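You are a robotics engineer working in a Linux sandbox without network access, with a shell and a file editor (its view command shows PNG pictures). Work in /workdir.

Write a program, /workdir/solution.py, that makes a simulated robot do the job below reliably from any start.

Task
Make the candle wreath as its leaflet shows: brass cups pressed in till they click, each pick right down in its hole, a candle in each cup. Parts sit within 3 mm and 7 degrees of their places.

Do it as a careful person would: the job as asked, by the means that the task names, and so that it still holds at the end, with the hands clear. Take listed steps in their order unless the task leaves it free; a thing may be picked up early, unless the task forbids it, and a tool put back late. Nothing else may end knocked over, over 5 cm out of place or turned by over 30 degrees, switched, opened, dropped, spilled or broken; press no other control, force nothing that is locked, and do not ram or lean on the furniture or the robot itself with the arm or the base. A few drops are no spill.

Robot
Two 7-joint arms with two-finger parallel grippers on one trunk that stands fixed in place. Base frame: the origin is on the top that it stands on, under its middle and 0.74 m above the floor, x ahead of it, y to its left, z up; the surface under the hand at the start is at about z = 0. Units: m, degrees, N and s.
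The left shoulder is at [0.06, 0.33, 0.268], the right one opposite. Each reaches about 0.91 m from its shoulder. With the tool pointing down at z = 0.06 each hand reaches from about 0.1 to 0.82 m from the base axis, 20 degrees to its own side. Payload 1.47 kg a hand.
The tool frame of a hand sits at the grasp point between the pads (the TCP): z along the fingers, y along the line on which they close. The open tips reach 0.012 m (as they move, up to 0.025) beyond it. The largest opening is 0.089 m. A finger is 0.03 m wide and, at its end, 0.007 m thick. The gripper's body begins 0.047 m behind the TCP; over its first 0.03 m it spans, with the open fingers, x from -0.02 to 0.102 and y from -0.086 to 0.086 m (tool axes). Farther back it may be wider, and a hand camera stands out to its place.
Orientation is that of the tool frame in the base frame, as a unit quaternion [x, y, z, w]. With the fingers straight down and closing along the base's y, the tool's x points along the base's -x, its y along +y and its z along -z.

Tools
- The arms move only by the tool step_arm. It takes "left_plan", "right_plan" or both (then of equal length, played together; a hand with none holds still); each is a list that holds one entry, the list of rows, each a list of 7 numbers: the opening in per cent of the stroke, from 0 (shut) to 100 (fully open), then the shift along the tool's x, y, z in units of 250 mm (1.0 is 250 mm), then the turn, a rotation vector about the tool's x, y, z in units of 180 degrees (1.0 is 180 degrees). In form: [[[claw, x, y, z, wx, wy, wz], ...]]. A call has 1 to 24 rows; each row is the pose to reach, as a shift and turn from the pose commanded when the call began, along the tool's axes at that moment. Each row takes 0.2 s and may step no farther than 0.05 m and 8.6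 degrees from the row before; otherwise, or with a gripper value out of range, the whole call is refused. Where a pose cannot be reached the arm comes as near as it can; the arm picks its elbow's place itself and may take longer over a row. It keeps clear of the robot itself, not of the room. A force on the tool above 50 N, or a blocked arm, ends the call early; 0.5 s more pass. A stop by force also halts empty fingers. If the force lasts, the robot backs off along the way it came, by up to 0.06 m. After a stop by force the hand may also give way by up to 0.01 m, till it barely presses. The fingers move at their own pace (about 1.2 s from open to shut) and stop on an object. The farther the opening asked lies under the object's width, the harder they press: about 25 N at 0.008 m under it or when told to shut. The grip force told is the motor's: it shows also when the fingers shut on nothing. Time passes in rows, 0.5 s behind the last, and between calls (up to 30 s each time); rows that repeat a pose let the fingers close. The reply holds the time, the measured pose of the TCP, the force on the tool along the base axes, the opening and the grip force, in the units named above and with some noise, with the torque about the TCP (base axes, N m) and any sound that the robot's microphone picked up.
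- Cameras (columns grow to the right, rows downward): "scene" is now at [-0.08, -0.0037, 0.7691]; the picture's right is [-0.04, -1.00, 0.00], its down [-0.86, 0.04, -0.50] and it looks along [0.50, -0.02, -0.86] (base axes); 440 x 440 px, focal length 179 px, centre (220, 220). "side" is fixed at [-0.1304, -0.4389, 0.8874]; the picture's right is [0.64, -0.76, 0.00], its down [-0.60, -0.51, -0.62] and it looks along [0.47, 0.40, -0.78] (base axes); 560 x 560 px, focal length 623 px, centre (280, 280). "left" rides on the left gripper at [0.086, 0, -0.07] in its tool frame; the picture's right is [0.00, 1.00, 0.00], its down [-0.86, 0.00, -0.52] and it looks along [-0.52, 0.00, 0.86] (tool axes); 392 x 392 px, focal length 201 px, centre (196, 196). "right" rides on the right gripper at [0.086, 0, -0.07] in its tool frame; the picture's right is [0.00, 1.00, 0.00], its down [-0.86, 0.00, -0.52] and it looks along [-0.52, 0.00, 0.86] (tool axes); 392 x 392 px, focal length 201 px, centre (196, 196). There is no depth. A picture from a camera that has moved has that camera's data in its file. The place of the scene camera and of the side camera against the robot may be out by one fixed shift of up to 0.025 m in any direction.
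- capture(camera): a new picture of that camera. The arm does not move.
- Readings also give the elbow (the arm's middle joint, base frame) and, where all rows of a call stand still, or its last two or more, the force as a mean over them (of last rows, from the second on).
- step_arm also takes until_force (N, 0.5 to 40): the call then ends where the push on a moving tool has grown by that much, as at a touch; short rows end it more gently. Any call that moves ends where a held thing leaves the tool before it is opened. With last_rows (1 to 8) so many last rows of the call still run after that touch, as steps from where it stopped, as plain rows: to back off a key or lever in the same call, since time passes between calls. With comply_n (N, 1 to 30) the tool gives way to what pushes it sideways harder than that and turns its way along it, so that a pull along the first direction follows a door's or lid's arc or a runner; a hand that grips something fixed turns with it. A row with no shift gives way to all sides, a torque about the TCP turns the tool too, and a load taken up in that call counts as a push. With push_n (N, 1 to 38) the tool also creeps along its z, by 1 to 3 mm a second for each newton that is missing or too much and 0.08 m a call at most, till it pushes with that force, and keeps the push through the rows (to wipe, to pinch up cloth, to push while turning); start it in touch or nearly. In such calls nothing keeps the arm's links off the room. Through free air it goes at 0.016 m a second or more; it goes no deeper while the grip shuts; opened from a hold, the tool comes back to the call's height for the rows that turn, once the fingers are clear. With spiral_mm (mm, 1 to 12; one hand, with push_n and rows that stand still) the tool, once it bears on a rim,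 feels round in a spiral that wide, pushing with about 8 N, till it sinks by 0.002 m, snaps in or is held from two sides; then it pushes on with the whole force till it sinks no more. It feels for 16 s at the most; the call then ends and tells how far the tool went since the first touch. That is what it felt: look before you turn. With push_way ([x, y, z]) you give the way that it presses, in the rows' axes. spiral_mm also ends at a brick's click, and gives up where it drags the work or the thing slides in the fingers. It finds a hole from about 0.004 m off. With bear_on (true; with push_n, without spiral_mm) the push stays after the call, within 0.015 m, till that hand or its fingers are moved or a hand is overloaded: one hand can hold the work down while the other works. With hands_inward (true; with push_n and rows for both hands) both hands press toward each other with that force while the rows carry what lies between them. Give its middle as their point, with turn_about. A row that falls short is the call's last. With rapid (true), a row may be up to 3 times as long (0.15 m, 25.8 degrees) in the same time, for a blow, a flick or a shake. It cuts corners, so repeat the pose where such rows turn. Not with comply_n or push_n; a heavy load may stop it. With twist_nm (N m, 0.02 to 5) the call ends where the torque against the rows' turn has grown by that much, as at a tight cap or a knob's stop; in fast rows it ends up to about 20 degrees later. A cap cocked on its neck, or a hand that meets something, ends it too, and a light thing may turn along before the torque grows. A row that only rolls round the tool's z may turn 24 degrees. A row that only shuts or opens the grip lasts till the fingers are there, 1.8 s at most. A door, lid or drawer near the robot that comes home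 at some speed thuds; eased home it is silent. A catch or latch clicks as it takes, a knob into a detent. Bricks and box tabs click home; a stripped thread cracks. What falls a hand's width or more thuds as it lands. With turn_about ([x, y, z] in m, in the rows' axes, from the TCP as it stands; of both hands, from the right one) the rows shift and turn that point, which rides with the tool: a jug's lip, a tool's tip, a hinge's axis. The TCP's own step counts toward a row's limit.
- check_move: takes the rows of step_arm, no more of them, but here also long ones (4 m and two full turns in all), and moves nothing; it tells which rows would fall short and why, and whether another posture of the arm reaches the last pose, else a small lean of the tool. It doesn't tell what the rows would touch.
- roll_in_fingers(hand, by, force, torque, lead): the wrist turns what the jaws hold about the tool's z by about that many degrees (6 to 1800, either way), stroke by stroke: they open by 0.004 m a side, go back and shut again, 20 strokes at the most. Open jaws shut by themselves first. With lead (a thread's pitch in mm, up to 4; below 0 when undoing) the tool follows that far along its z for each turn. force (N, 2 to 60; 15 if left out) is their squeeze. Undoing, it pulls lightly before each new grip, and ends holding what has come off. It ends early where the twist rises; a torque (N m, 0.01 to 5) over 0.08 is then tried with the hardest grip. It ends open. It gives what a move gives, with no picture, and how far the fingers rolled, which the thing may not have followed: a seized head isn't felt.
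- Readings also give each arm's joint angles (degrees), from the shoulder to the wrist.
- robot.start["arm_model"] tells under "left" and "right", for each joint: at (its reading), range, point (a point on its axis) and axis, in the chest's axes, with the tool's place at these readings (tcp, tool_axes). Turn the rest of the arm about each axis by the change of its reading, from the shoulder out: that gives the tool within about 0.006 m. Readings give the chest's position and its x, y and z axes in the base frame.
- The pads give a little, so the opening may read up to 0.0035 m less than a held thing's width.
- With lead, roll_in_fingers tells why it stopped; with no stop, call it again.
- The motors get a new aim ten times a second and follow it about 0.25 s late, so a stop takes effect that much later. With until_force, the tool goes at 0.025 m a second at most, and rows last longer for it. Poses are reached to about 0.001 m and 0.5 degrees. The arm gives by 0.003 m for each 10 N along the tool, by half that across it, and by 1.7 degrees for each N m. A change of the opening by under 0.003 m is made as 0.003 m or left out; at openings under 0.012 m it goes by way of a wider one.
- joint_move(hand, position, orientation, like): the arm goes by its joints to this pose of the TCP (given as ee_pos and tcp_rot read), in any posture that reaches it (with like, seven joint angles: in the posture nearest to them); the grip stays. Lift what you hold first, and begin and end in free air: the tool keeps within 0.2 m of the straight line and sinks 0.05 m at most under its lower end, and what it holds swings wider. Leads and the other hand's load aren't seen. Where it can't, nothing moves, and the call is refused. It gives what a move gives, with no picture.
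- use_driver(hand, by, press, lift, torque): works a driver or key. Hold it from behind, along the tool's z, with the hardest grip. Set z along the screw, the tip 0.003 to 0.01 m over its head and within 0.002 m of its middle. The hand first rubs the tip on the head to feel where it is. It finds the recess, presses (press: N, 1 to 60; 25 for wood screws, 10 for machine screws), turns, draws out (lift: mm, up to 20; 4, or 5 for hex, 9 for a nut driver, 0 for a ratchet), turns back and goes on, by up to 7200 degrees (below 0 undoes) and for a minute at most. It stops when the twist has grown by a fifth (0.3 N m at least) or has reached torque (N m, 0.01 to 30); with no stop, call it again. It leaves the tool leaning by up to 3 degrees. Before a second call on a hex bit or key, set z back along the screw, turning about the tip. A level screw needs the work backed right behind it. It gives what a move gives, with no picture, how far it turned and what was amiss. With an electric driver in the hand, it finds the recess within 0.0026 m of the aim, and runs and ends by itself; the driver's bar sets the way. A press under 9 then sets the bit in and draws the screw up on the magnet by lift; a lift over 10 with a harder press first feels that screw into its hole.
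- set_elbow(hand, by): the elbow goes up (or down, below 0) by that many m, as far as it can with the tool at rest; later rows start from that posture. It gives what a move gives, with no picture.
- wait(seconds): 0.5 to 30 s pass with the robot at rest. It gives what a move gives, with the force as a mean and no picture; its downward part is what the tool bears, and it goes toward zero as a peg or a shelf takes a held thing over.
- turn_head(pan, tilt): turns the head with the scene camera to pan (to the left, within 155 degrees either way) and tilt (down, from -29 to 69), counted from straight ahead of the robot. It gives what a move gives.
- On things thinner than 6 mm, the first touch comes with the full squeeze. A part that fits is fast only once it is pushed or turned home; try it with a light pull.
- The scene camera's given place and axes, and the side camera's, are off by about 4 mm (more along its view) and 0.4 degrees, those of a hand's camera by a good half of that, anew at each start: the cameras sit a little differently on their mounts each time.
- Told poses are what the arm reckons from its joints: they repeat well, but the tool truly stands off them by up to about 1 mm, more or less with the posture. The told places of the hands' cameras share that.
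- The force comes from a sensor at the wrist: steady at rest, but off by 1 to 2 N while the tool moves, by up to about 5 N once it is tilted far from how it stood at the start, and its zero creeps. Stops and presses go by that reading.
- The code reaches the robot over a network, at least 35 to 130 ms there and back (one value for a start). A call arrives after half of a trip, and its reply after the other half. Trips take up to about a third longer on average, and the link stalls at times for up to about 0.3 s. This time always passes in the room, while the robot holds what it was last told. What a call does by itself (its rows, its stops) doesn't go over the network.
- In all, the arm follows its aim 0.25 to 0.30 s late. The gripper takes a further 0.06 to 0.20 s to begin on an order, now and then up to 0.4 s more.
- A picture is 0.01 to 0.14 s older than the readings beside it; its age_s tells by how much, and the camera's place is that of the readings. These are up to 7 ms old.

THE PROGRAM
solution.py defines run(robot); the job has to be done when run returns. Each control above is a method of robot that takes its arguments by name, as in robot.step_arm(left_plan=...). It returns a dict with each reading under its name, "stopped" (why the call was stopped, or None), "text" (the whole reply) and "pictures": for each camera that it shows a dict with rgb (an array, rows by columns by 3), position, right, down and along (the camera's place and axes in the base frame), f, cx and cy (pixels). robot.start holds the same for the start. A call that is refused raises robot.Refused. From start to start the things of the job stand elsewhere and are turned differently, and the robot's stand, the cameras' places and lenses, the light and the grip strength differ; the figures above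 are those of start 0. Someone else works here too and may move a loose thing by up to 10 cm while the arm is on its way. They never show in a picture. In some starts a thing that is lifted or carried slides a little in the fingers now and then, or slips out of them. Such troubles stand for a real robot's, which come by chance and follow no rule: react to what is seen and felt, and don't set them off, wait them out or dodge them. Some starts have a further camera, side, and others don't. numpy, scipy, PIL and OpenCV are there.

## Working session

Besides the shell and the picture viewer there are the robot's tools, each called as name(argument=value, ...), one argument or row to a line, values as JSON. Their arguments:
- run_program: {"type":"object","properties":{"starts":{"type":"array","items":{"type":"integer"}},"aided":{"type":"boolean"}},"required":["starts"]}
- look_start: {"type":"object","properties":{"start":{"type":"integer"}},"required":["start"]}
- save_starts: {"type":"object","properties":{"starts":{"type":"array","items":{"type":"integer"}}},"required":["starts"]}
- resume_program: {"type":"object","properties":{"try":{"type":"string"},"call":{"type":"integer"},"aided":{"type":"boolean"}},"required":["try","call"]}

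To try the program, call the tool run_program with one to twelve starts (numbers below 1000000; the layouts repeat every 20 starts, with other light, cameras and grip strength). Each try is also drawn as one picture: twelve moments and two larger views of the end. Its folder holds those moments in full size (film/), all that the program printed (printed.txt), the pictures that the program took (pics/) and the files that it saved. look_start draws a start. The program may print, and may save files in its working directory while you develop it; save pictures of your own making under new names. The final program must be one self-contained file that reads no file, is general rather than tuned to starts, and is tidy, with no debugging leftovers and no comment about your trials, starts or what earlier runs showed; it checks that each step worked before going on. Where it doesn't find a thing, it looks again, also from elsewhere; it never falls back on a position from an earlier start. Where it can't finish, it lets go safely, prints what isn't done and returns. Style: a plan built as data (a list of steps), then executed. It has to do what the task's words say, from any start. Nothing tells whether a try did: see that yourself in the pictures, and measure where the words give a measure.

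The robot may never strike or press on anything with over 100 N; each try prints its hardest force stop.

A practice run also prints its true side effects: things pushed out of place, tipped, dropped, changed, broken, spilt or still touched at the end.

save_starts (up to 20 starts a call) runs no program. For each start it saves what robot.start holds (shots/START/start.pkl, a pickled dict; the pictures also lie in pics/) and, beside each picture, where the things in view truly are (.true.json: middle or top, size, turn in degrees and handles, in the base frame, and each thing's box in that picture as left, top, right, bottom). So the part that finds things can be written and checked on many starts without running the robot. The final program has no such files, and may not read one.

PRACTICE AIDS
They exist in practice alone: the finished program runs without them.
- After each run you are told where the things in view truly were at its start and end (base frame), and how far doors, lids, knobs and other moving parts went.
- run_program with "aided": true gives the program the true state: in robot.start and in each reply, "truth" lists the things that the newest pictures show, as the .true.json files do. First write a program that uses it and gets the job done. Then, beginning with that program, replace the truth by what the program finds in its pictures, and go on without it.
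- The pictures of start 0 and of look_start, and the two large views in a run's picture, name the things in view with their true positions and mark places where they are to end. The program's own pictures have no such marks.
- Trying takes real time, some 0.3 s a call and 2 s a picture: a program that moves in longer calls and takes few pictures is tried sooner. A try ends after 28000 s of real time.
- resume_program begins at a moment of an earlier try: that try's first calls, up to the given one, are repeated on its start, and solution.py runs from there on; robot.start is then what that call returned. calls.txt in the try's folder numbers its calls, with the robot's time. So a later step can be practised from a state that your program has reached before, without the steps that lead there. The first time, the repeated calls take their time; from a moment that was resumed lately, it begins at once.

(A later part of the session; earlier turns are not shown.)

```bash
cd /workdir; cat src/e_hand.py src/f_plan.py
```

```text
# ---------------------------------------------------------------------------------- the arms

STROKE = 0.0888
CAMERA, SIGHT = np.array([0.086, 0, -0.07]), np.array([-0.518, 0, 0.855])  # in the tool's frame
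# A finger from its tip back: (how far back the section ends, its thickness).
FINGER = [(0.019, 0.007), (0.036, 0.013), (0.05, 0.025), (0.075, 0.05)]


def fingertip(opening):
    """How far the fingertips reach past the TCP; they swing on an arc."""
    return np.sqrt(0.055 ** 2 - (opening / 2 - 0.0089) ** 2) - 0.03


def finger_corners(opening, margin=0.0):
    """Two corners of each box that the fingers are made of, in the tool's frame."""
    tip, starts = fingertip(opening), [0] + [end for end, _ in FINGER]
    return [((-0.015 - margin, side * (opening / 2 - margin / 2), tip - end),
             (0.015 + margin, side * (opening / 2 + thickness + margin), tip - start + margin))
            for side in (1, -1) for start, (end, thickness) in zip(starts, FINGER)]


def hand_boxes(tool, opening):
    """What the hand hides from its own camera."""
    corners = finger_corners(opening, 0.001) + [((-0.03, -0.1, -0.08), (0.024, 0.1, -0.042))]
    return [Box(tool, low, high) for low, high in corners]


def finger_balls(opening):
    """Points on the fingers, as balls (x, y, z, radius) in the tool's frame."""
    backs = [(0, 0), (0, 0.007), (0.009, 0), (0.009, 0.007), (0.019, 0), (0.019, 0.013),
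             (0.028, 0.013), (0.036, 0), (0.036, 0.022), (0.048, 0.03)]
    return np.array([(x, side * (opening / 2 + out), fingertip(opening) - back, 0)
                     for side in (1, -1) for back, out in backs for x in (-0.015, -0.005, 0.005, 0.015)])


# The gripper's body, its camera and the wrist, each with a few millimetres to spare.
HAND_BALLS = np.array(
    [(0, y, -0.066, 0.027) for y in (-0.062, -0.031, 0, 0.031, 0.062)]
    + [(0.088, 0, -0.078, 0.036), (0.062, 0, -0.115, 0.032), (-0.048, 0, -0.125, 0.04),
       (0, 0.025, -0.105, 0.045), (0, -0.025, -0.105, 0.045)]
    + [(0, 0, z, 0.056) for z in (-0.15, -0.19, -0.23, -0.27)])


def placed(balls, pose):
    return np.column_stack([pose.out(balls[:, :3]), balls[:, 3]])


class Setback(Exception):
    """Something didn't go as planned; the step is tried anew."""


class Arm:
    """One arm: its kinematics, its moves and its camera."""

    def __init__(self, robot, name):
        self.robot, self.name, self.side = robot, name, 1 if name == "left" else -1
        model, chest = robot.start["arm_model"][name], np.array(robot.start["chest position"])
        self.zero, self.limits = np.radians(model["at"]), np.radians(model["range"])
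        self.points, self.axes = chest + model["point"], np.array(model["axis"])
        self.axes /= norm(self.axes)[:, None]
        self.end = Pose(chest + model["tcp"], Rotation.from_matrix(np.transpose(model["tool_axes"])).as_matrix())
        self.camera_error, self.white = np.zeros(6), 200.0
        self.part = self.hold = None  # the held part, and its pose in the tool's frame
        self.sounds = []
        self.read(robot.start)
        self.aim, self.jaws = self.tool, STROKE

    def chain(self, joints):
        """The tool's pose at these joint angles, and each joint's place and axis."""
        link, points, axes = Pose((0, 0, 0)), [], []
        for point, axis, angle in zip(self.points, self.axes, joints - self.zero):
            points.append(link.out(point))
            axes.append(link.R @ axis)
            rotation = twist(axis * angle)
            link = link @ Pose(point - rotation @ point, rotation)
        return link @ self.end, np.array(points), np.array(axes)

    def solve(self, pose):
        """Joint angles with the elbow up that reach the pose well within all limits, or None."""
        wrist = pose.out((0, 0, -0.27)) - self.points[0]
        bearing, yaw = np.arctan2(wrist[1], wrist[0]), np.arctan2(-pose.R[0, 1], pose.R[1, 1])
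        roll = self.side * (yaw - bearing) % (2 * np.pi) - np.pi
        joints = np.array([-self.side * bearing, 0, 0, 2.1, 0, 1.1, roll])
        for _ in range(40):
            tool, points, axes = self.chain(joints)
            error = np.concatenate([pose.p - tool.p, cv2.Rodrigues(pose.R @ tool.R.T)[0][:, 0]])
            if norm(error) < 3e-4:
                inside = np.all((joints > self.limits[:, 0] + 0.12) & (joints < self.limits[:, 1] - 0.12))
                return joints if inside and joints[5] > 0.4 and joints[3] > 0.5 else None
            slopes = np.vstack([np.cross(axes, tool.p - points).T, axes.T])
            slopes[:, 2] = 0
            change = slopes.T @ np.linalg.solve(slopes @ slopes.T + 1e-5 * np.eye(6), error)
            joints = joints + change * min(1, 0.4 / np.abs(change).max())
        return None

    def balls(self, joints):
        """The tool's pose at these joint angles, and balls that enclose the arm's links."""
        tool, points, axes = self.chain(joints)
        back = axes[4] * np.sign(axes[4] @ (points[3] - points[4]))
        links = [(*points[2], 0.08), (*points[3], 0.12), (*points[4], 0.085)]
        links += [(*(points[4] + back * length), 0.07) for length in (0.08, 0.16, 0.24, 0.32)]
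        return tool, np.array(links)

    def read(self, reply):
        def reading(key):
            return reply[f"{self.name}_{key}"]

        self.tool = Pose(reading("ee_pos"), Rotation.from_quat(reading("tcp_rot")).as_matrix())
        self.joints, self.opening = np.radians(reading("joint angles")), reading("opening")
        self.sounds.append(str(reply.get("heard", "")))
        if self.part:
            self.part.pose = self.tool @ self.hold
            if self.opening < self.width - 0.006:
                raise Setback(f"the {self.part.kind.name} left the fingers")
        return reply["stopped"] if "stopped" in reply else None

    def take(self, part):
        self.part, self.hold, self.width = part, self.tool.inverse() @ part.pose, self.opening
        part.state = "held"

    def jump(self, pose, joints):
        """Go to the pose by the joints."""
        reply = self.robot.joint_move(
            hand=self.name, position=pose.p.tolist(), like=np.degrees(joints).tolist(),
            orientation=Rotation.from_matrix(pose.R).as_quat().tolist())
        self.aim = pose
        self.finish(reply)
        if norm(self.tool.p - pose.p) > 0.005:
            raise Setback(f"the {self.name} arm was stopped on its way")

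    def line(self, pose, step=0.012, force=None):
        """Go straight to the pose, or till the push has grown by the force. True if it stopped."""
        shift = self.aim.into(pose.p)
        rotation = Rotation.from_matrix(self.aim.R.T @ pose.R).as_rotvec()
        count = int(np.clip(np.ceil(max(norm(shift) / step, norm(rotation) / 0.08)), 1, 24))
        rows = [[100 * self.jaws / STROKE, *(shift * n / count / 0.25), *(rotation * n / count / np.pi)]
                for n in range(1, count + 1)]
        options = {"until_force": force} if force else {}
        reply = self.robot.step_arm(**{f"{self.name}_plan": [np.array(rows).tolist()]}, **options)
        self.aim = pose
        return self.finish(reply)

    def finish(self, reply):
        try:
            return bool(self.read(reply))
        finally:
            if reply["stopped"]:
                self.aim = self.tool

    def set_jaws(self, opening):
        if abs(opening - self.jaws) > 0.001:
            self.jaws = opening
            self.line(self.aim)

    def let_go(self, opening):
        self.part.state, self.part = "loose", None
        self.set_jaws(opening)

    def look(self):
        picture = self.robot.capture(camera=self.name)["pictures"][self.name]
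        return View(picture, self.camera_error, self.white, hand_boxes(self.tool, self.opening))


# ---------------------------------------------------------------------------------- planning

Grasp = namedtuple("Grasp", "tool width opening cost")
HOVER = 0.075  # how far the hand stands back before it takes or seats a part
MAX_LEAN, MAX_SKEW = 58, 42  # of the tool from plumb, and from the axis of a part to be seated
# Free places on the table, on the ring's left, where a part can be laid to be taken anew.
SPOTS = [(0.0, 0.49), (0.08, 0.49), (-0.08, 0.49), (0.24, 0.38), (0.2, 0.47), (-0.22, 0.14)]


class Planner:
    """Finds poses and ways that keep an arm clear of the scene and of the other arm."""

    def __init__(self, scene, arms):
        self.scene, self.arms = scene, arms

    def room(self, arm, balls, without=()):
        """The least clearance of the balls, over their last but one axis."""
        other = self.arms[1 - self.arms.index(arm)]
        tool, links = other.balls(other.joints)
        theirs = np.vstack([links, placed(np.vstack([HAND_BALLS, (0, 0, -0.02, 0.07)]), tool)])
        distance = self.scene.distance(balls[..., :3], without)
        for ball in theirs:
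            distance = np.minimum(distance, norm(balls[..., :3] - ball[:3]) - ball[3])
        return (distance - balls[..., 3]).min(-1)

    def posture_room(self, arm, joints, opening, without=(), load=None):
        """The clearance of the whole arm, with the points of its load, in each of these postures."""
        hand = np.vstack([HAND_BALLS, finger_balls(opening)])
        if load is not None:
            hand = np.vstack([hand, np.column_stack([load, np.zeros(len(load))])])
        balls = [np.vstack([links, placed(hand, tool)]) for tool, links in map(arm.balls, joints)]
        return self.room(arm, np.array(balls), without)

    def reaches(self, arm, poses, opening, margin, without=()):
        joints = []
        for pose in poses:
            joints.append(arm.solve(pose))
            if joints[-1] is None or np.abs(joints[-1] - joints[0]).max() > 1:
                return False
        return self.posture_room(arm, joints, opening, without).min() > margin

    def route(self, arm, goal):
        """The lowest clear way to the goal, as (pose, joints) pairs."""
        load = arm.tool.into(arm.part.points[::3]) if arm.part else None
        top, ways = max(arm.tool.p[2], goal.p[2]), [[]]
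        for height in (top, top + 0.03, top + 0.07, top + 0.14):
            over = [pose.shifted(UP * (height - pose.p[2])) for pose in (arm.tool, goal)]
            ways += [over[:1], over[1:], over]
        ways += [[*over[:1], self.home(arm)], [self.home(arm)], [over[0], self.home(arm), over[1]]]
        for way in ways:
            way = [pose for pose in way if min(norm(pose.p - arm.tool.p), norm(pose.p - goal.p)) > 0.004]
            joints = [arm.joints] + [arm.solve(pose) for pose in [*way, goal]]
            if any(angles is None for angles in joints):
                continue
            legs = [np.linspace(a, b, 3 + int(np.abs(b - a).max() / 0.05)) for a, b in zip(joints, joints[1:])]
            rooms = [self.posture_room(arm, leg, arm.opening, load=load) for leg in legs]
            if all(room.min() > min(0.015, room[0] - 0.002, room[-1] - 0.002) for room in rooms) \
                    and all(room[-1] > 0.01 for room in rooms[:-1]):
                return list(zip([*way, goal], joints[1:]))
        raise Setback(f"no clear way for the {arm.name} arm")

    def home(self, arm):
        bench = self.scene.bench
        return bench @ Pose((0, arm.side * 0.38, 0.27), turn("z", arm.side * 180) @ DOWN)

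    def viewpoint(self, arm, target, distance, yaw):
        """A pose, no nearer than the distance, in which the camera is aimed at the target."""
        axes = turn("z", yaw) @ DOWN
        for extra in (0, 0.03, 0.07, 0.12):
            pose = Pose(target - axes @ (CAMERA + SIGHT * (distance + extra)), axes)
            if self.reaches(arm, [pose], STROKE, 0.02):
                return pose
        return None

    def viewpoints(self, arm, target, without=(), count=3):
        """Poses that show the target from well separated sides, in the order the wrist passes them."""
        options = []
        for yaw in range(0, 360, 24):
            pose = self.viewpoint(arm, target, 0.175, yaw)
            if pose:
                eye = pose.out(CAMERA)
                way = (target - eye) / norm(target - eye)
                hidden = self.scene.cast(eye, way[None], without)[1][0] < norm(target - eye) - 0.01
                options.append((pose, way, hidden + 4 * norm(target - eye)))
        if len(options) < count:
            raise Setback("no room to look at a part")
        best = max(itertools.combinations(options, count), key=lambda group: min(
            norm(a[1] - b[1]) for a, b in itertools.combinations(group, 2)) - sum(o[2] for o in group) / 3)
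        poses = sorted((option[0] for option in best), key=lambda pose: arm.solve(pose)[6])
        return poses[::-1] if arm.joints[6] > 0 else poses

    def grasps(self, arm, part, to_seat, without=()):
        """Clear grasps of the part, best first; to seat it, the tool lies near its axis."""
        axis = part.pose.z
        frame = aimed(np.degrees(np.arctan2(axis[1], axis[0])), 90 - angle_between(axis, UP))
        options, without = [], [part, *without]
        skews = range(-MAX_SKEW, MAX_SKEW + 1, 6) if to_seat else range(-174, 181, 6)
        for skew, roll in itertools.product(skews, range(0, 360, 12)):
            axes = frame @ twist(UP * np.radians(roll)) @ twist((0, np.radians(skew), 0)) @ DOWN
            lean = angle_between(-axes[:, 2], UP)
            if lean > MAX_LEAN + 0.5 or part.state == "racked" and abs(skew) > 18:
                continue
            swing = np.abs(axes[:, 0] - arm.tool.R[:, 0]).sum()
            cost = (skew / (25 if to_seat else 60)) ** 2 + (lean / 40) ** 2 + 3 * abs(axes[2, 1]) + 0.05 * swing
            for n, grip in enumerate(part.kind.grips[:1] if to_seat else part.kind.grips):
                options += [(cost + 4 * n + m / 2 + abs(slide) / 0.008 + tight, axes, grip, depth, slide, tight)
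                            for m, depth in enumerate(grip.depths) for tight in (0, 1.5)
                            for slide in (0, -0.005, 0.005, -0.009, 0.009)]
        options.sort(key=lambda option: option[0])
        refused = set()
        for start in range(0, len(options), 200):
            batch = [self.grasp_from(part, *option[:5], 0.004 if option[5] else 0.008)
                     for option in options[start:start + 200] if id(option[1]) not in refused]
            for grasp in self.clear_grasps(arm, part, batch, without):
                if id(grasp.tool.R) not in refused:
                    refused.add(id(grasp.tool.R))
                    way = [grasp.tool.shifted(-grasp.tool.z * back) for back in (0, HOVER / 2, HOVER)]
                    if self.reaches(arm, [*way, grasp.tool.shifted(UP * HOVER)], grasp.opening, 0.001, without):
                        yield grasp

    @staticmethod
    def grasp_from(part, cost, axes, grip, depth, slide, play):
        centre = part.pose.out(UP * grip.height) + axes @ (slide, 0, depth - fingertip(grip.width))
        return Grasp(Pose(centre, axes), grip.width, grip.width + 2 * play, cost)

    def clear_grasps(self, arm, part, grasps, without):
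        """Those of the grasps in which the hand touches nothing but the place it means to hold."""
        if not grasps:
            return []
        shapes = {size: np.vstack([HAND_BALLS, *map(finger_balls, size)]) for size in {g[1:3] for g in grasps}}
        balls = np.array([placed(shapes[grasp[1:3]], grasp.tool) for grasp in grasps])
        widths, openings = np.array([grasp[1:3] for grasp in grasps]).T
        clear = self.room(arm, balls, without) > (openings - widths) / 4 - 0.0005
        local = part.pose.into(balls[..., :3])
        for piece in part.kind.pieces:
            gaps = piece.distance(local) - balls[..., 3]
            wider = 2 * piece.profile[:, 1].max() > widths + 0.002
            clear &= np.where(wider, gaps.min(1), gaps[:, :len(HAND_BALLS)].min(1)) > 0.0018
        return itertools.compress(grasps, clear)

    def putting(self, arm, part, hold, target, width):
        """The tool's pose that puts the part, held like this, in the target pose, or None."""
        poses = [target @ Pose((0, 0, 0), turn("z", roll)) @ hold.inverse() for roll in np.arange(0, 360, 7.5)]
        poses = [pose for pose in poses if angle_between(-pose.z, UP) < MAX_LEAN + 0.5]
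        if not poses:
            return None
        hand = np.vstack([HAND_BALLS, finger_balls(width), finger_balls(width + 0.009)])
        rooms = self.room(arm, np.array([placed(hand, pose) for pose in poses]), [part])
        costs = [-min(room, 0.008) / 0.002 + 3 * abs(pose.R[2, 1]) + 0.1 * norm(pose.R[:, 0] - arm.tool.R[:, 0])
                 for pose, room in zip(poses, rooms)]
        for n in np.argsort(costs):
            way = [poses[n].shifted(way * HOVER) for way in (0 * UP, UP, -poses[n].z)]
            if rooms[n] > 0.001 and self.reaches(arm, way, width + 0.009, 0.001, [part]):
                return poses[n]
        return None

    def laying(self, arm, part, hold, width, elevations):
        """The tool's pose that lays the part on the free table, well placed to be taken anew, or None."""
        others = [other.centre for other in self.scene.parts if other is not part]
        for elevation, (x, y) in itertools.product(elevations, SPOTS):
            spot, options = self.scene.bench.out((x, arm.side * y, 0)), []
            if any(norm((centre - spot)[:2]) < 0.062 for centre in others):
                continue
            for azimuth in range(0, 360, 30):
                lying = Part(part.kind, Pose(spot, aimed(azimuth, elevation)))
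                lying.pose.p += (spot - lying.centre) * (1, 1, 0) - UP * lying.points[:, 2].min()
                tool = self.putting(arm, part, hold, lying.pose, width)
                again = tool and next(self.grasps(arm, lying, elevation >= 0, [part]), None)
                if again:
                    options.append((again.cost + (angle_between(-tool.z, UP) / 50) ** 2, tool))
            if options:
                return min(options, key=lambda option: option[0])[1]
        return None

    def grasp_to_seat(self, arm, part, seat):
        for grasp in itertools.islice(self.grasps(arm, part, True), 12):
            if self.putting(arm, part, grasp.tool.inverse() @ part.pose, seat, grasp.width):
                return grasp
        return None

    def grasp_to_lay(self, arm, part):
        grasps = list(itertools.islice(self.grasps(arm, part, False), 6))
        for elevation, grasp in itertools.product(part.kind.rests, grasps):
            if self.laying(arm, part, grasp.tool.inverse() @ part.pose, grasp.width, [elevation]):
                return grasp
        return None
```

```bash
cd /workdir; cat src/g_job.py
```

```text
# ---------------------------------------------------------------------------------- the job

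# Where the camera on the ring's left is aimed to see the ring, as (x, y, distance, yaw) ...
RING_VIEWS = [(0, 0.03, 0.23, 270), (0.02, 0, 0.23, 180), (0, -0.04, 0.29, 100), (-0.02, 0, 0.23, 35)]
# ... and to see the rest of that half of the table.
LOOKOUTS = [(0, 0.27, 0.3, 90), (0, 0.36, 0.3, 270), (0, 0.05, 0.3, 180), (-0.16, 0.12, 0.32, 150),
            (0.12, 0.42, 0.32, 30), (-0.12, 0.5, 0.32, 180), (0, 0.1, 0.27, 270), (0.02, 0.1, 0.27, 40),
            (0, 0.25, 0.27, 180), (-0.25, 0.2, 0.36, 180), (0.2, 0.3, 0.34, 60)]
KINDS = list({step.kind.name: step.kind for step in PLAN}.values())


class Job:
    def __init__(self, robot):
        self.robot, self.arms = robot, [Arm(robot, "left"), Arm(robot, "right")]
        self.scene = self.planner = None
        self.done = {}  # for each finished step's number, its part

    # Moving

    def travel(self, arm, goal):
        for pose, joints in self.planner.route(arm, goal):
            arm.jump(pose, joints)

    def park(self, arm):
        home = self.planner.home(arm)
        if norm(arm.tool.p - home.p) > 0.01:
            self.travel(arm, home)

    def arm_for(self, point):
        """The arm on this point's side, with the other one out of its way."""
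        arm, other = self.arms if self.scene.bench.into(point)[1] > 0 else self.arms[::-1]
        self.park(other)
        return arm

    def look_at(self, arm, x, y, distance, yaw):
        target = self.scene.bench.out((x, arm.side * y, 0.03))
        for change in (0, 20, -20, 45, -45):
            pose = self.planner.viewpoint(arm, target, distance, arm.side * (yaw + change))
            if pose:
                self.travel(arm, pose)
                return arm.look()
        return None

    # Finding the ring and the parts

    def pictures_of_table(self):
        """The first pictures, and then new ones with the hands and the head turned about."""
        yield self.robot.start["pictures"].values()
        for angle in (35, -70):
            for arm in self.arms:
                arm.line(Pose(arm.aim.p + UP * 0.03, turn("z", arm.side * angle) @ arm.aim.R), force=10)
            if "head pan, tilt" in self.robot.start:
                self.robot.turn_head(pan=np.sign(angle) * 20.0, tilt=60.0)
            yield [self.robot.capture(camera=name)["pictures"][name] for name in self.robot.start["pictures"]]

    def find_bench(self):
        for pictures in self.pictures_of_table():
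            found = [find_ring(View(picture), (0.4, 0), 0.35, range(-45, 46, 5)) for picture in pictures]
            score, bench = max(found, key=lambda sighting: sighting[0])
            if score > 0.4:
                return bench
        raise Setback("the ring isn't to be seen")

    def survey(self):
        self.scene = Scene(self.find_bench())
        self.planner = Planner(self.scene, self.arms)
        self.scene.parts = self.racked_parts()  # to keep clear of, till the racks have been seen
        for arm in self.arms:
            self.park(arm)
        rings = []
        for arm in self.arms:
            views, result = [], None
            for extra in (0, 0.04):
                if not result:
                    views += [self.look_at(arm, x, y, distance + extra, yaw) for x, y, distance, yaw in RING_VIEWS]
                    result = calibrate([view for view in views if view], self.scene.ring)
            if not result:
                raise Setback(f"the {arm.name} camera can't make out the ring's marks")
            arm.camera_error, arm.white, ring = result
            rings.append(ring)
            self.park(arm)
        yaw = np.mean([np.degrees(np.arctan2(ring.R[1, 0], ring.R[0, 0])) for ring in rings])
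        self.scene = self.planner.scene = Scene(Pose(np.mean([ring.p for ring in rings], 0), turn("z", yaw)))
        self.scene.parts = self.racked_parts()
        views = {}
        for arm in self.arms:
            views[arm] = [view for lookout in LOOKOUTS[:2] if (view := self.look_at(arm, *lookout))]
            self.park(arm)
        self.scene.parts = [part for part in self.scene.parts if self.shows(part, sum(views.values(), []))]
        for arm in self.arms[::-1]:
            self.take_stock(views[arm], [])
        if self.missing():
            self.search(self.scene.bench.p)

    def racked_parts(self):
        return [Part(kind, Pose(self.scene.bench.out((x, side * y, z))), "racked")
                for side in (1, -1) for kind, (x, y, z) in RACK]

    def shows(self, part, views):
        """Whether the part stands in its pose in the near views that have a say."""
        near = [view for view in views if norm(view.camera.p - part.centre) < 0.45]
        matches = [match(part.kind, part.pose, [Patch(view, self.scene, part)]) for view in near]
        scores = [quality.score for quality in matches if quality.seen > 0.4]
        return bool(scores) and np.mean(scores) > 0.55

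    def missing(self):
        return [kind for kind in KINDS if sum(part.kind is kind for part in self.scene.parts)
                < sum(step.kind is kind for step in PLAN)]

    def search(self, near):
        """Look over the table, the nearest places first, till no part is missing."""
        lookouts = sorted(itertools.product(self.arms, LOOKOUTS), key=lambda pair: norm(
            self.scene.bench.out((pair[1][0], pair[0].side * pair[1][1], 0)) - near))
        examined = []
        for arm, lookout in lookouts:
            if self.missing():
                self.park(self.arms[1 - self.arms.index(arm)])
                arm.set_jaws(STROKE)
                view = self.look_at(arm, *lookout)
                self.take_stock([view] if view else [], examined)

    def take_stock(self, views, examined):
        """Look closely at whatever in these views has the colour of a missing part."""
        for view in views:
            patch = Patch(view, self.scene) if self.missing() else None
            for colour in {kind.pieces[0].colour for kind in self.missing()}:
                for point in blobs(patch, colour, self.scene):
                    kinds = [kind for kind in self.missing() if kind.pieces[0].colour == colour]
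                    known = [part.centre for part in self.scene.parts if part.kind.pieces[0].colour == colour]
                    if kinds and all(norm((point - other)[:2]) > 0.025 for other in examined + known):
                        examined.append(point)
                        self.examine(point, kinds)

    def examine(self, point, kinds):
        """Look at a point from three sides, and add the part of these kinds that lies there, if any."""
        arm = self.arm_for(point)
        arm.set_jaws(STROKE)
        views = []
        for pose in self.planner.viewpoints(arm, point):
            self.travel(arm, pose)
            views.append(arm.look())
        fits = [(kind, *fit_loose(kind, point, views, self.scene)) for kind in kinds]
        kind, pose, quality, _ = max(fits, key=lambda result: result[3])
        NOTE("examine", kind, pose, quality, views)
        if quality.score < 0.6 or quality.seen < 0.5:
            return None
        part = Part(kind, pose)
        sockets = [other.pose for other in self.racked_parts()] + [self.scene.seat(step) for step in PLAN]
        if any(norm(socket.p - pose.p) < 0.006 and angle_between(pose.z, UP) < 15 for socket in sockets):
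            part.state, part.pose = "racked", Pose(pose.p)
        self.scene.parts.append(part)
        return part

    # Handling a part

    def pick_up(self, arm, part, grasp):
        """Look at the part once more from just before the grasp, take it and lift it."""
        hold = grasp.tool.inverse() @ part.pose
        self.travel(arm, grasp.tool.shifted(-grasp.tool.z * HOVER))
        arm.set_jaws(grasp.opening)
        patches = [Patch(arm.look(), self.scene, part)]
        spreads = ((0.0015, 0.0015, 0), (0, 0, 0)) if part.state == "racked" else ((0.001, 0.001, 0.0004), (1, 1, 1))
        pose = fit(part.kind, part.pose, patches, *spreads)
        quality = match(part.kind, pose, patches)
        NOTE("pick", part, pose, quality, patches[0].view)
        if quality.score < 0.6 or norm(pose.p - part.pose.p) > 0.004:
            raise Setback(f"the {part.kind.name} isn't where it was")
        part.pose = pose
        tool = Pose(pose.p - grasp.tool.R @ hold.p, grasp.tool.R)
        arm.line(tool.shifted(-tool.z * 0.045))
        if arm.line(tool, 0.004, force=5):
            raise Setback(f"the fingers met something on their way to the {part.kind.name}")
        arm.set_jaws(0)
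        NOTE("grip", arm, part)
        if not -0.005 < arm.opening - grasp.width < 0.003:
            raise Setback(f"the fingers didn't close on the {part.kind.name}")
        arm.take(part)
        arm.hold.p[1] -= (arm.hold.out(UP * part.kind.pieces[0].height))[1] * 0.8
        arm.line(arm.aim.shifted(UP * (0.085 if part.state == "racked" else 0.06)), 0.008)

    def look_in_hand(self, arm, view):
        """Bring the held part's pose in the hand up to date."""
        part, across = arm.part, arm.tool.R[:, 1]
        axes = np.column_stack([np.cross(across, UP), across, UP])
        patches = [Patch(view, self.scene, part)]
        pose = fit(part.kind, part.pose, patches, (0.0005, 0.0004, 0.004), (1, 2, 0), axes)
        quality = match(part.kind, pose, patches)
        NOTE("hand", arm, part, pose, quality, view)
        if quality.score > 0.5:
            part.pose, arm.hold = pose, arm.tool.inverse() @ pose

    def lay_down(self, arm):
        """Lay the held part on the free table, and see how it came to lie."""
        part = arm.part
        tool = self.planner.laying(arm, part, arm.hold, arm.width, part.kind.rests)
        if not tool:
            raise Setback(f"no place to lay the {part.kind.name}")
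        self.travel(arm, tool.shifted(UP * 0.05))
        arm.line(tool.shifted(UP * 0.012), 0.004, force=4) or arm.line(tool.shifted(UP * -0.005), 0.001, force=2.5)
        NOTE("lay", arm, part, tool)
        arm.let_go(arm.width + 0.012)
        arm.line(arm.aim.shifted(-tool.z * HOVER), 0.008)
        self.scene.parts.remove(part)
        self.examine(part.centre, [part.kind])

    def find_seat(self, view, step, part):
        """Where the step's part is to seat, as this view shows it; the ring may have shifted."""
        seat = self.scene.seat(step)
        if step.kind is CANDLE:
            cup = self.done[PLAN.index(Step(CUP, step.hole))]
            patches = [Patch(view, self.scene, cup)]
            pose = fit(CUP, cup.pose, patches, (0.003, 0.003, 0))
            point = pose.p if match(CUP, pose, patches).score > 0.6 else None
        else:
            point = find_mark(view, self.scene, step.hole)
        NOTE("seat", step, seat, point, view)
        if point is not None and norm((point - seat.p)[:2]) < 0.008:
            self.scene.ring = self.scene.ring.shifted((point - seat.p) * (1, 1, 0))
            for number, other in self.done.items():
                other.pose = self.scene.seat(PLAN[number])
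        return self.scene.seat(step)

    def insert(self, arm, step):
        """Carry the held part to its hole, feel it in, and let go."""
        part, sink = arm.part, step.kind.sink
        tool = self.planner.putting(arm, part, arm.hold, self.scene.seat(step), arm.width)
        if not tool:
            raise Setback(f"no room to seat the {part.kind.name}")
        self.travel(arm, tool.shifted(UP * (HOVER + 0.01)))
        view = arm.look()
        self.look_in_hand(arm, view)
        seat = self.find_seat(view, step, part)
        upright = Rotation.align_vectors([UP], [part.pose.z])[0].as_matrix() @ arm.tool.R
        tool = Pose(seat.p - upright @ arm.hold.p, upright)
        across = upright[:, 1]
        along = np.cross(across, UP)
        for a, b in [(0, 0), (1, 0), (-1, 0), (0, 1), (0, -1), (2, 0), (-2, 0)]:
            aim = tool.shifted(0.002 * (a * along + b * across))
            arm.line(aim.shifted(UP * (sink + 0.005)), force=6 if a == b == 0 else None)
            arm.line(aim.shifted(UP * -0.006), 0.0012, force=4)
            height = part.pose.p[2] - seat.p[2]
            NOTE("touch", arm, part, height)
            if height < sink / 2:
                break
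            arm.line(arm.aim.shifted(UP * 0.005))
        else:
            raise Setback(f"the {part.kind.name} didn't find its hole")
        arm.sounds.clear()
        if step.kind is CUP:
            for force in (18, 12):
                if "snap" not in "".join(arm.sounds):
                    arm.line(arm.aim.shifted(UP * -0.012), 0.001, force=force)
                    NOTE("press", arm, part, part.pose.p[2] - seat.p[2])
        arm.let_go(arm.width + 0.009)
        arm.line(arm.aim.shifted(-tool.z * HOVER), 0.008)
        part.pose = seat
        return "snap" in "".join(arm.sounds)

    def check_seated(self, arm, part):
        patches = [Patch(arm.look(), self.scene, part)]
        pose = fit(part.kind, part.pose, patches, (0.0005, 0.0005, 0.005))
        quality = match(part.kind, pose, patches)
        NOTE("check", part, pose, quality, patches[0].view)
        if quality.score < 0.6 or abs(pose.p[2] - part.pose.p[2]) > 0.004:
            raise Setback(f"the {part.kind.name} doesn't sit right")

    def recover(self, part):
        """After a setback: empty the hands, lift them, and find the part again."""
        for arm in self.arms:
            if arm.part and arm.opening > arm.width - 0.006:
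                arm.line(arm.aim.shifted(UP * 0.05), force=10)
                return self.lay_down(arm)
            if arm.part:
                arm.part = None
            if norm(arm.tool.p - self.planner.home(arm).p) > 0.01:
                arm.set_jaws(min(arm.opening + 0.01, STROKE))
                arm.line(arm.aim.shifted(-arm.tool.z * 0.05), 0.008, force=10)
        if part in self.scene.parts:
            self.scene.parts.remove(part)
        self.search(part.centre if part else self.scene.bench.p)

    def attempt(self, number, part):
        """Bring the part home, or at least into a pose from which that can be done."""
        step = PLAN[number]
        arm = self.arm_for(part.centre)
        grasp = self.planner.grasp_to_seat(arm, part, self.scene.seat(step))
        if not grasp:
            return self.lay_aside(part)
        self.pick_up(arm, part, grasp)
        clicked = self.insert(arm, step)
        self.check_seated(arm, part)
        if step.kind is CUP and not clicked:
            print("NO CLICK")
        part.state, self.done[number] = "placed", part

    def lay_aside(self, part):
        arm = self.arm_for(part.centre)
        grasp = self.planner.grasp_to_lay(arm, part)
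        if not grasp:
            raise Setback(f"no way to take the {part.kind.name}")
        self.pick_up(arm, part, grasp)
        self.lay_down(arm)

    def execute(self, number):
        step = PLAN[number]
        for _ in range(8):
            free = [part for part in self.scene.parts if part.kind is step.kind and part.state != "placed"]
            part = min(free, key=lambda part: norm(part.centre - self.scene.seat(step).p), default=None)
            try:
                if not part:
                    raise Setback(f"no {step.kind.name} is in sight")
                self.attempt(number, part)
            except (Setback, self.robot.Refused) as trouble:
                print(f"Step {number + 1}: {trouble}.")
                self.recover(part)
            if number in self.done:
                return


def run(robot):
    job = Job(robot)
    NOTE("start", job)
    job.survey()
    for part in list(job.scene.parts):
        if part.state == "loose" and part.kind is not CUP:
            job.lay_aside(part)
    for number in range(len(PLAN)):
        NOTE("step", number)
        job.execute(number)
    for arm in job.arms:
        job.park(arm)
    NOTE("end")
```

```bash
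cd /workdir; grep -E "hand |pick |check |seat " runs/006_start0/log.txt | cut -c1-130 | head -70
```

```text
[52 89] pick racked (-34.6 349.4 28.0) moved (0.4 -0.6 0.0) 0.98 0.98 
[58 104] hand moved (0.1 -0.1 -1.4) tilt 0.1 0.97 0.42 op 0.0293 
[58 104] seat (0.3 0.2)
[64 118] check loose (78.9 78.7 31.0) moved (0.1 0.0 -1.0) 0.96 0.97 
[68 126] pick loose (78.9 406.4 12.3) moved (0.2 -0.9 0.1) 0.92 0.97 
[75 137] hand moved (-0.1 0.2 2.3) tilt 0.1 0.98 0.85 op 0.0293 
[75 137] seat (-0.4 -0.0)
[113 203] pick loose (-2.8 494.7 9.7) moved (0.5 -0.3 -0.1) 0.91 0.96 
[120 214] hand moved (0.6 0.5 2.7) tilt 0.3 0.97 0.77 op 0.0293 
[120 214] seat (0.2 0.0)
[129 232] check loose (-78.2 78.5 31.9) moved (0.3 -0.1 -0.1) 0.96 0.95 
[133 240] pick loose (-52.0 -410.3 19.2) moved (-0.4 -0.4 -0.2) 0.91 0.91 
[150 268] pick loose (-52.4 -409.9 18.7) moved (0.1 0.4 -0.0) 0.88 0.89 
[167 296] pick loose (-53.0 -410.2 18.8) moved (-0.2 0.1 -0.0) 0.88 0.90 
[184 323] pick loose (-53.0 -410.2 18.5) moved (-0.1 0.2 -0.0) 0.92 0.91 
[201 351] pick loose (-53.4 -410.3 18.8) moved (0.0 0.4 -0.0) 0.88 0.90 
[218 378] pick loose (-53.6 -410.3 18.8) moved (-0.1 0.0 -0.1) 0.88 0.88 
[235 406] pick loose (-54.3 -409.6 18.2) moved (0.1 0.3 -0.0) 0.90 0.90 
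[252 434] pick loose (-54.4 -410.2 18.5) moved (-0.3 -0.2 -0.1) 0.90 0.90 
[269 459] pick loose (81.5 -410.3 13.7) moved (0.2 -0.1 -0.1) 0.93 0.91 
[276 472] hand moved (0.4 -0.1 0.7) tilt 0.5 0.95 0.46 op 0.0288 
[276 472] seat (-0.8 0.6)
[282 485] check loose (77.7 -77.9 32.9) moved (0.0 -0.1 0.9) 0.91 0.92 
[282 485] == step 4 boxwood pick 3
[286 491] pick racked (-103.7 209.8 28.0) moved (1.3 -0.2 0.0) 0.96 0.96  TRUE-est (-2.1 0.4 0.2) tilt 0
[292 501] hand moved (-0.1 -0.1 0.9) tilt 0.8 0.93 0.92 op 0.0368  TRUE-est (-2.7 0.4 1.0) tilt 0
[292 501] seat (1.6 0.3)
[297 514] check loose (43.2 103.3 31.3) moved (-0.1 -0.3 -0.7) 0.95 0.81  TRUE-est (-1.7 0.3 0.9) tilt 0
[297 514] == step 5 boxwood pick 7
[300 517] pick racked (-104.0 279.6 28.0) moved (0.9 -0.4 0.0) 0.96 0.94  TRUE-est (-1.8 0.7 0.2) tilt 0
[306 527] hand moved (-0.4 -0.0 -1.2) tilt 1.0 0.92 0.05 op 0.036  TRUE-est (-2.2 -0.8 -1.7) tilt 0
[306 527] seat (0.8 -0.1)
[317 546] check loose (-101.0 43.5 30.6) moved (-0.1 0.1 -1.4) 0.95 0.85  TRUE-est (-1.3 0.8 1.6) tilt 0
[317 546] == step 6 boxwood pick 11
[321 551] pick racked (-104.3 -210.3 28.0) moved (0.7 -0.3 0.0) 0.95 0.96  TRUE-est (-0.5 0.5 0.2) tilt 0
[327 561] hand moved (-0.6 0.2 -1.6) tilt 0.8 0.97 0.56 op 0.0368  TRUE-est (-0.2 -0.2 -1.7) tilt 0
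[327 561] seat (-2.1 -0.5)
[332 573] check loose (-43.0 -102.3 31.7) moved (-0.0 -0.2 -0.3) 0.97 0.86  TRUE-est (-0.1 0.6 0.5) tilt 0
[332 573] == step 7 boxwood pick 15
[335 576] pick racked (-104.8 -280.4 28.0) moved (0.2 -0.4 0.0) 0.96 0.90  TRUE-est (0.1 0.6 0.2) tilt 0
[341 587] hand moved (-0.4 -0.1 -0.5) tilt 0.7 0.95 0.72 op 0.0368  TRUE-est (-0.4 0.6 -0.6) tilt 0
[341 587] seat (-0.1 -0.0)
[346 600] check loose (102.0 -42.2 31.6) moved (0.1 -0.1 -0.4) 0.97 0.87  TRUE-est (-0.2 0.8 0.6) tilt 0
[346 600] == step 8 eucalyptus pick 1
[350 605] pick racked (-34.4 210.1 28.0) moved (0.6 0.1 0.0) 0.94 1.00  TRUE-est (-1.3 0.3 0.2) tilt 0
[356 615] hand moved (0.2 -0.1 0.1) tilt 0.7 0.97 0.85 op 0.0368  TRUE-est (-1.7 1.3 -0.0) tilt 0
[356 615] seat (1.3 0.3)
[361 627] check loose (103.3 43.1 33.0) moved (0.1 -0.1 1.0) 0.93 0.71  TRUE-est (-1.7 0.6 -0.8) tilt 0
[361 627] == step 9 eucalyptus pick 5
[364 631] pick racked (-35.0 280.0 28.0) moved (-0.0 -0.0 0.0) 0.94 0.99  TRUE-est (-0.9 0.4 0.2) tilt 0
[370 642] hand moved (0.2 0.1 -0.1) tilt 0.9 0.97 0.86 op 0.0368  TRUE-est (-2.0 -0.5 -0.1) tilt 0
[370 642] seat (0.0 0.0)
[375 654] check loose (-41.7 103.0 34.4) moved (0.1 -0.2 2.4) 0.95 0.72  TRUE-est (-0.8 0.4 -2.2) tilt 0
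[375 654] == step 10 eucalyptus pick 9
[379 659] pick racked (-35.3 -210.2 28.0) moved (-0.3 -0.2 0.0) 0.92 1.00  TRUE-est (0.5 0.6 0.2) tilt 0
[386 670] hand moved (0.3 0.3 -0.6) tilt 1.8 0.93 0.49 op 0.0368  TRUE-est (1.1 0.9 -0.9) tilt 1
[386 670] seat (-1.2 -0.3)
[394 686] check loose (-102.9 -42.1 33.7) moved (0.1 0.0 1.7) 0.92 0.69  TRUE-est (-0.3 0.3 -1.5) tilt 0
[394 686] == step 11 eucalyptus pick 13
[397 689] pick racked (-34.6 -280.2 28.0) moved (0.4 -0.2 0.0) 0.95 0.99  TRUE-est (-0.1 0.6 0.2) tilt 0
[403 698] hand moved (0.1 0.4 -1.2) tilt 0.8 0.96 0.91 op 0.0368  TRUE-est (-0.3 0.6 -1.1) tilt 0
[403 698] seat (-0.3 -0.3)
[408 710] check loose (41.8 -102.3 33.1) moved (0.1 0.2 1.1) 0.92 0.78  TRUE-est (0.1 0.8 -0.9) tilt 0
[408 710] == step 12 sunflower pick 0
[412 715] pick racked (35.5 210.4 28.0) moved (0.5 0.4 -0.0) 0.91 0.97  TRUE-est (-1.3 0.1 0.0) tilt 0
[418 726] hand moved (0.2 0.4 -1.3) tilt 1.0 0.90 0.72 op 0.0388  TRUE-est (-1.3 -1.6 -1.6) tilt 1
[418 726] seat (1.4 0.9)
[423 739] check loose (111.6 0.9 34.2) moved (-0.0 -0.0 2.2) 0.91 0.65  TRUE-est (-0.9 -0.3 -2.2) tilt 0
[423 739] == step 13 sunflower pick 8
[427 745] pick racked (35.1 -210.1 28.0) moved (0.1 -0.1 -0.0) 0.91 0.97  TRUE-est (0.0 0.7 0.0) tilt 0
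```

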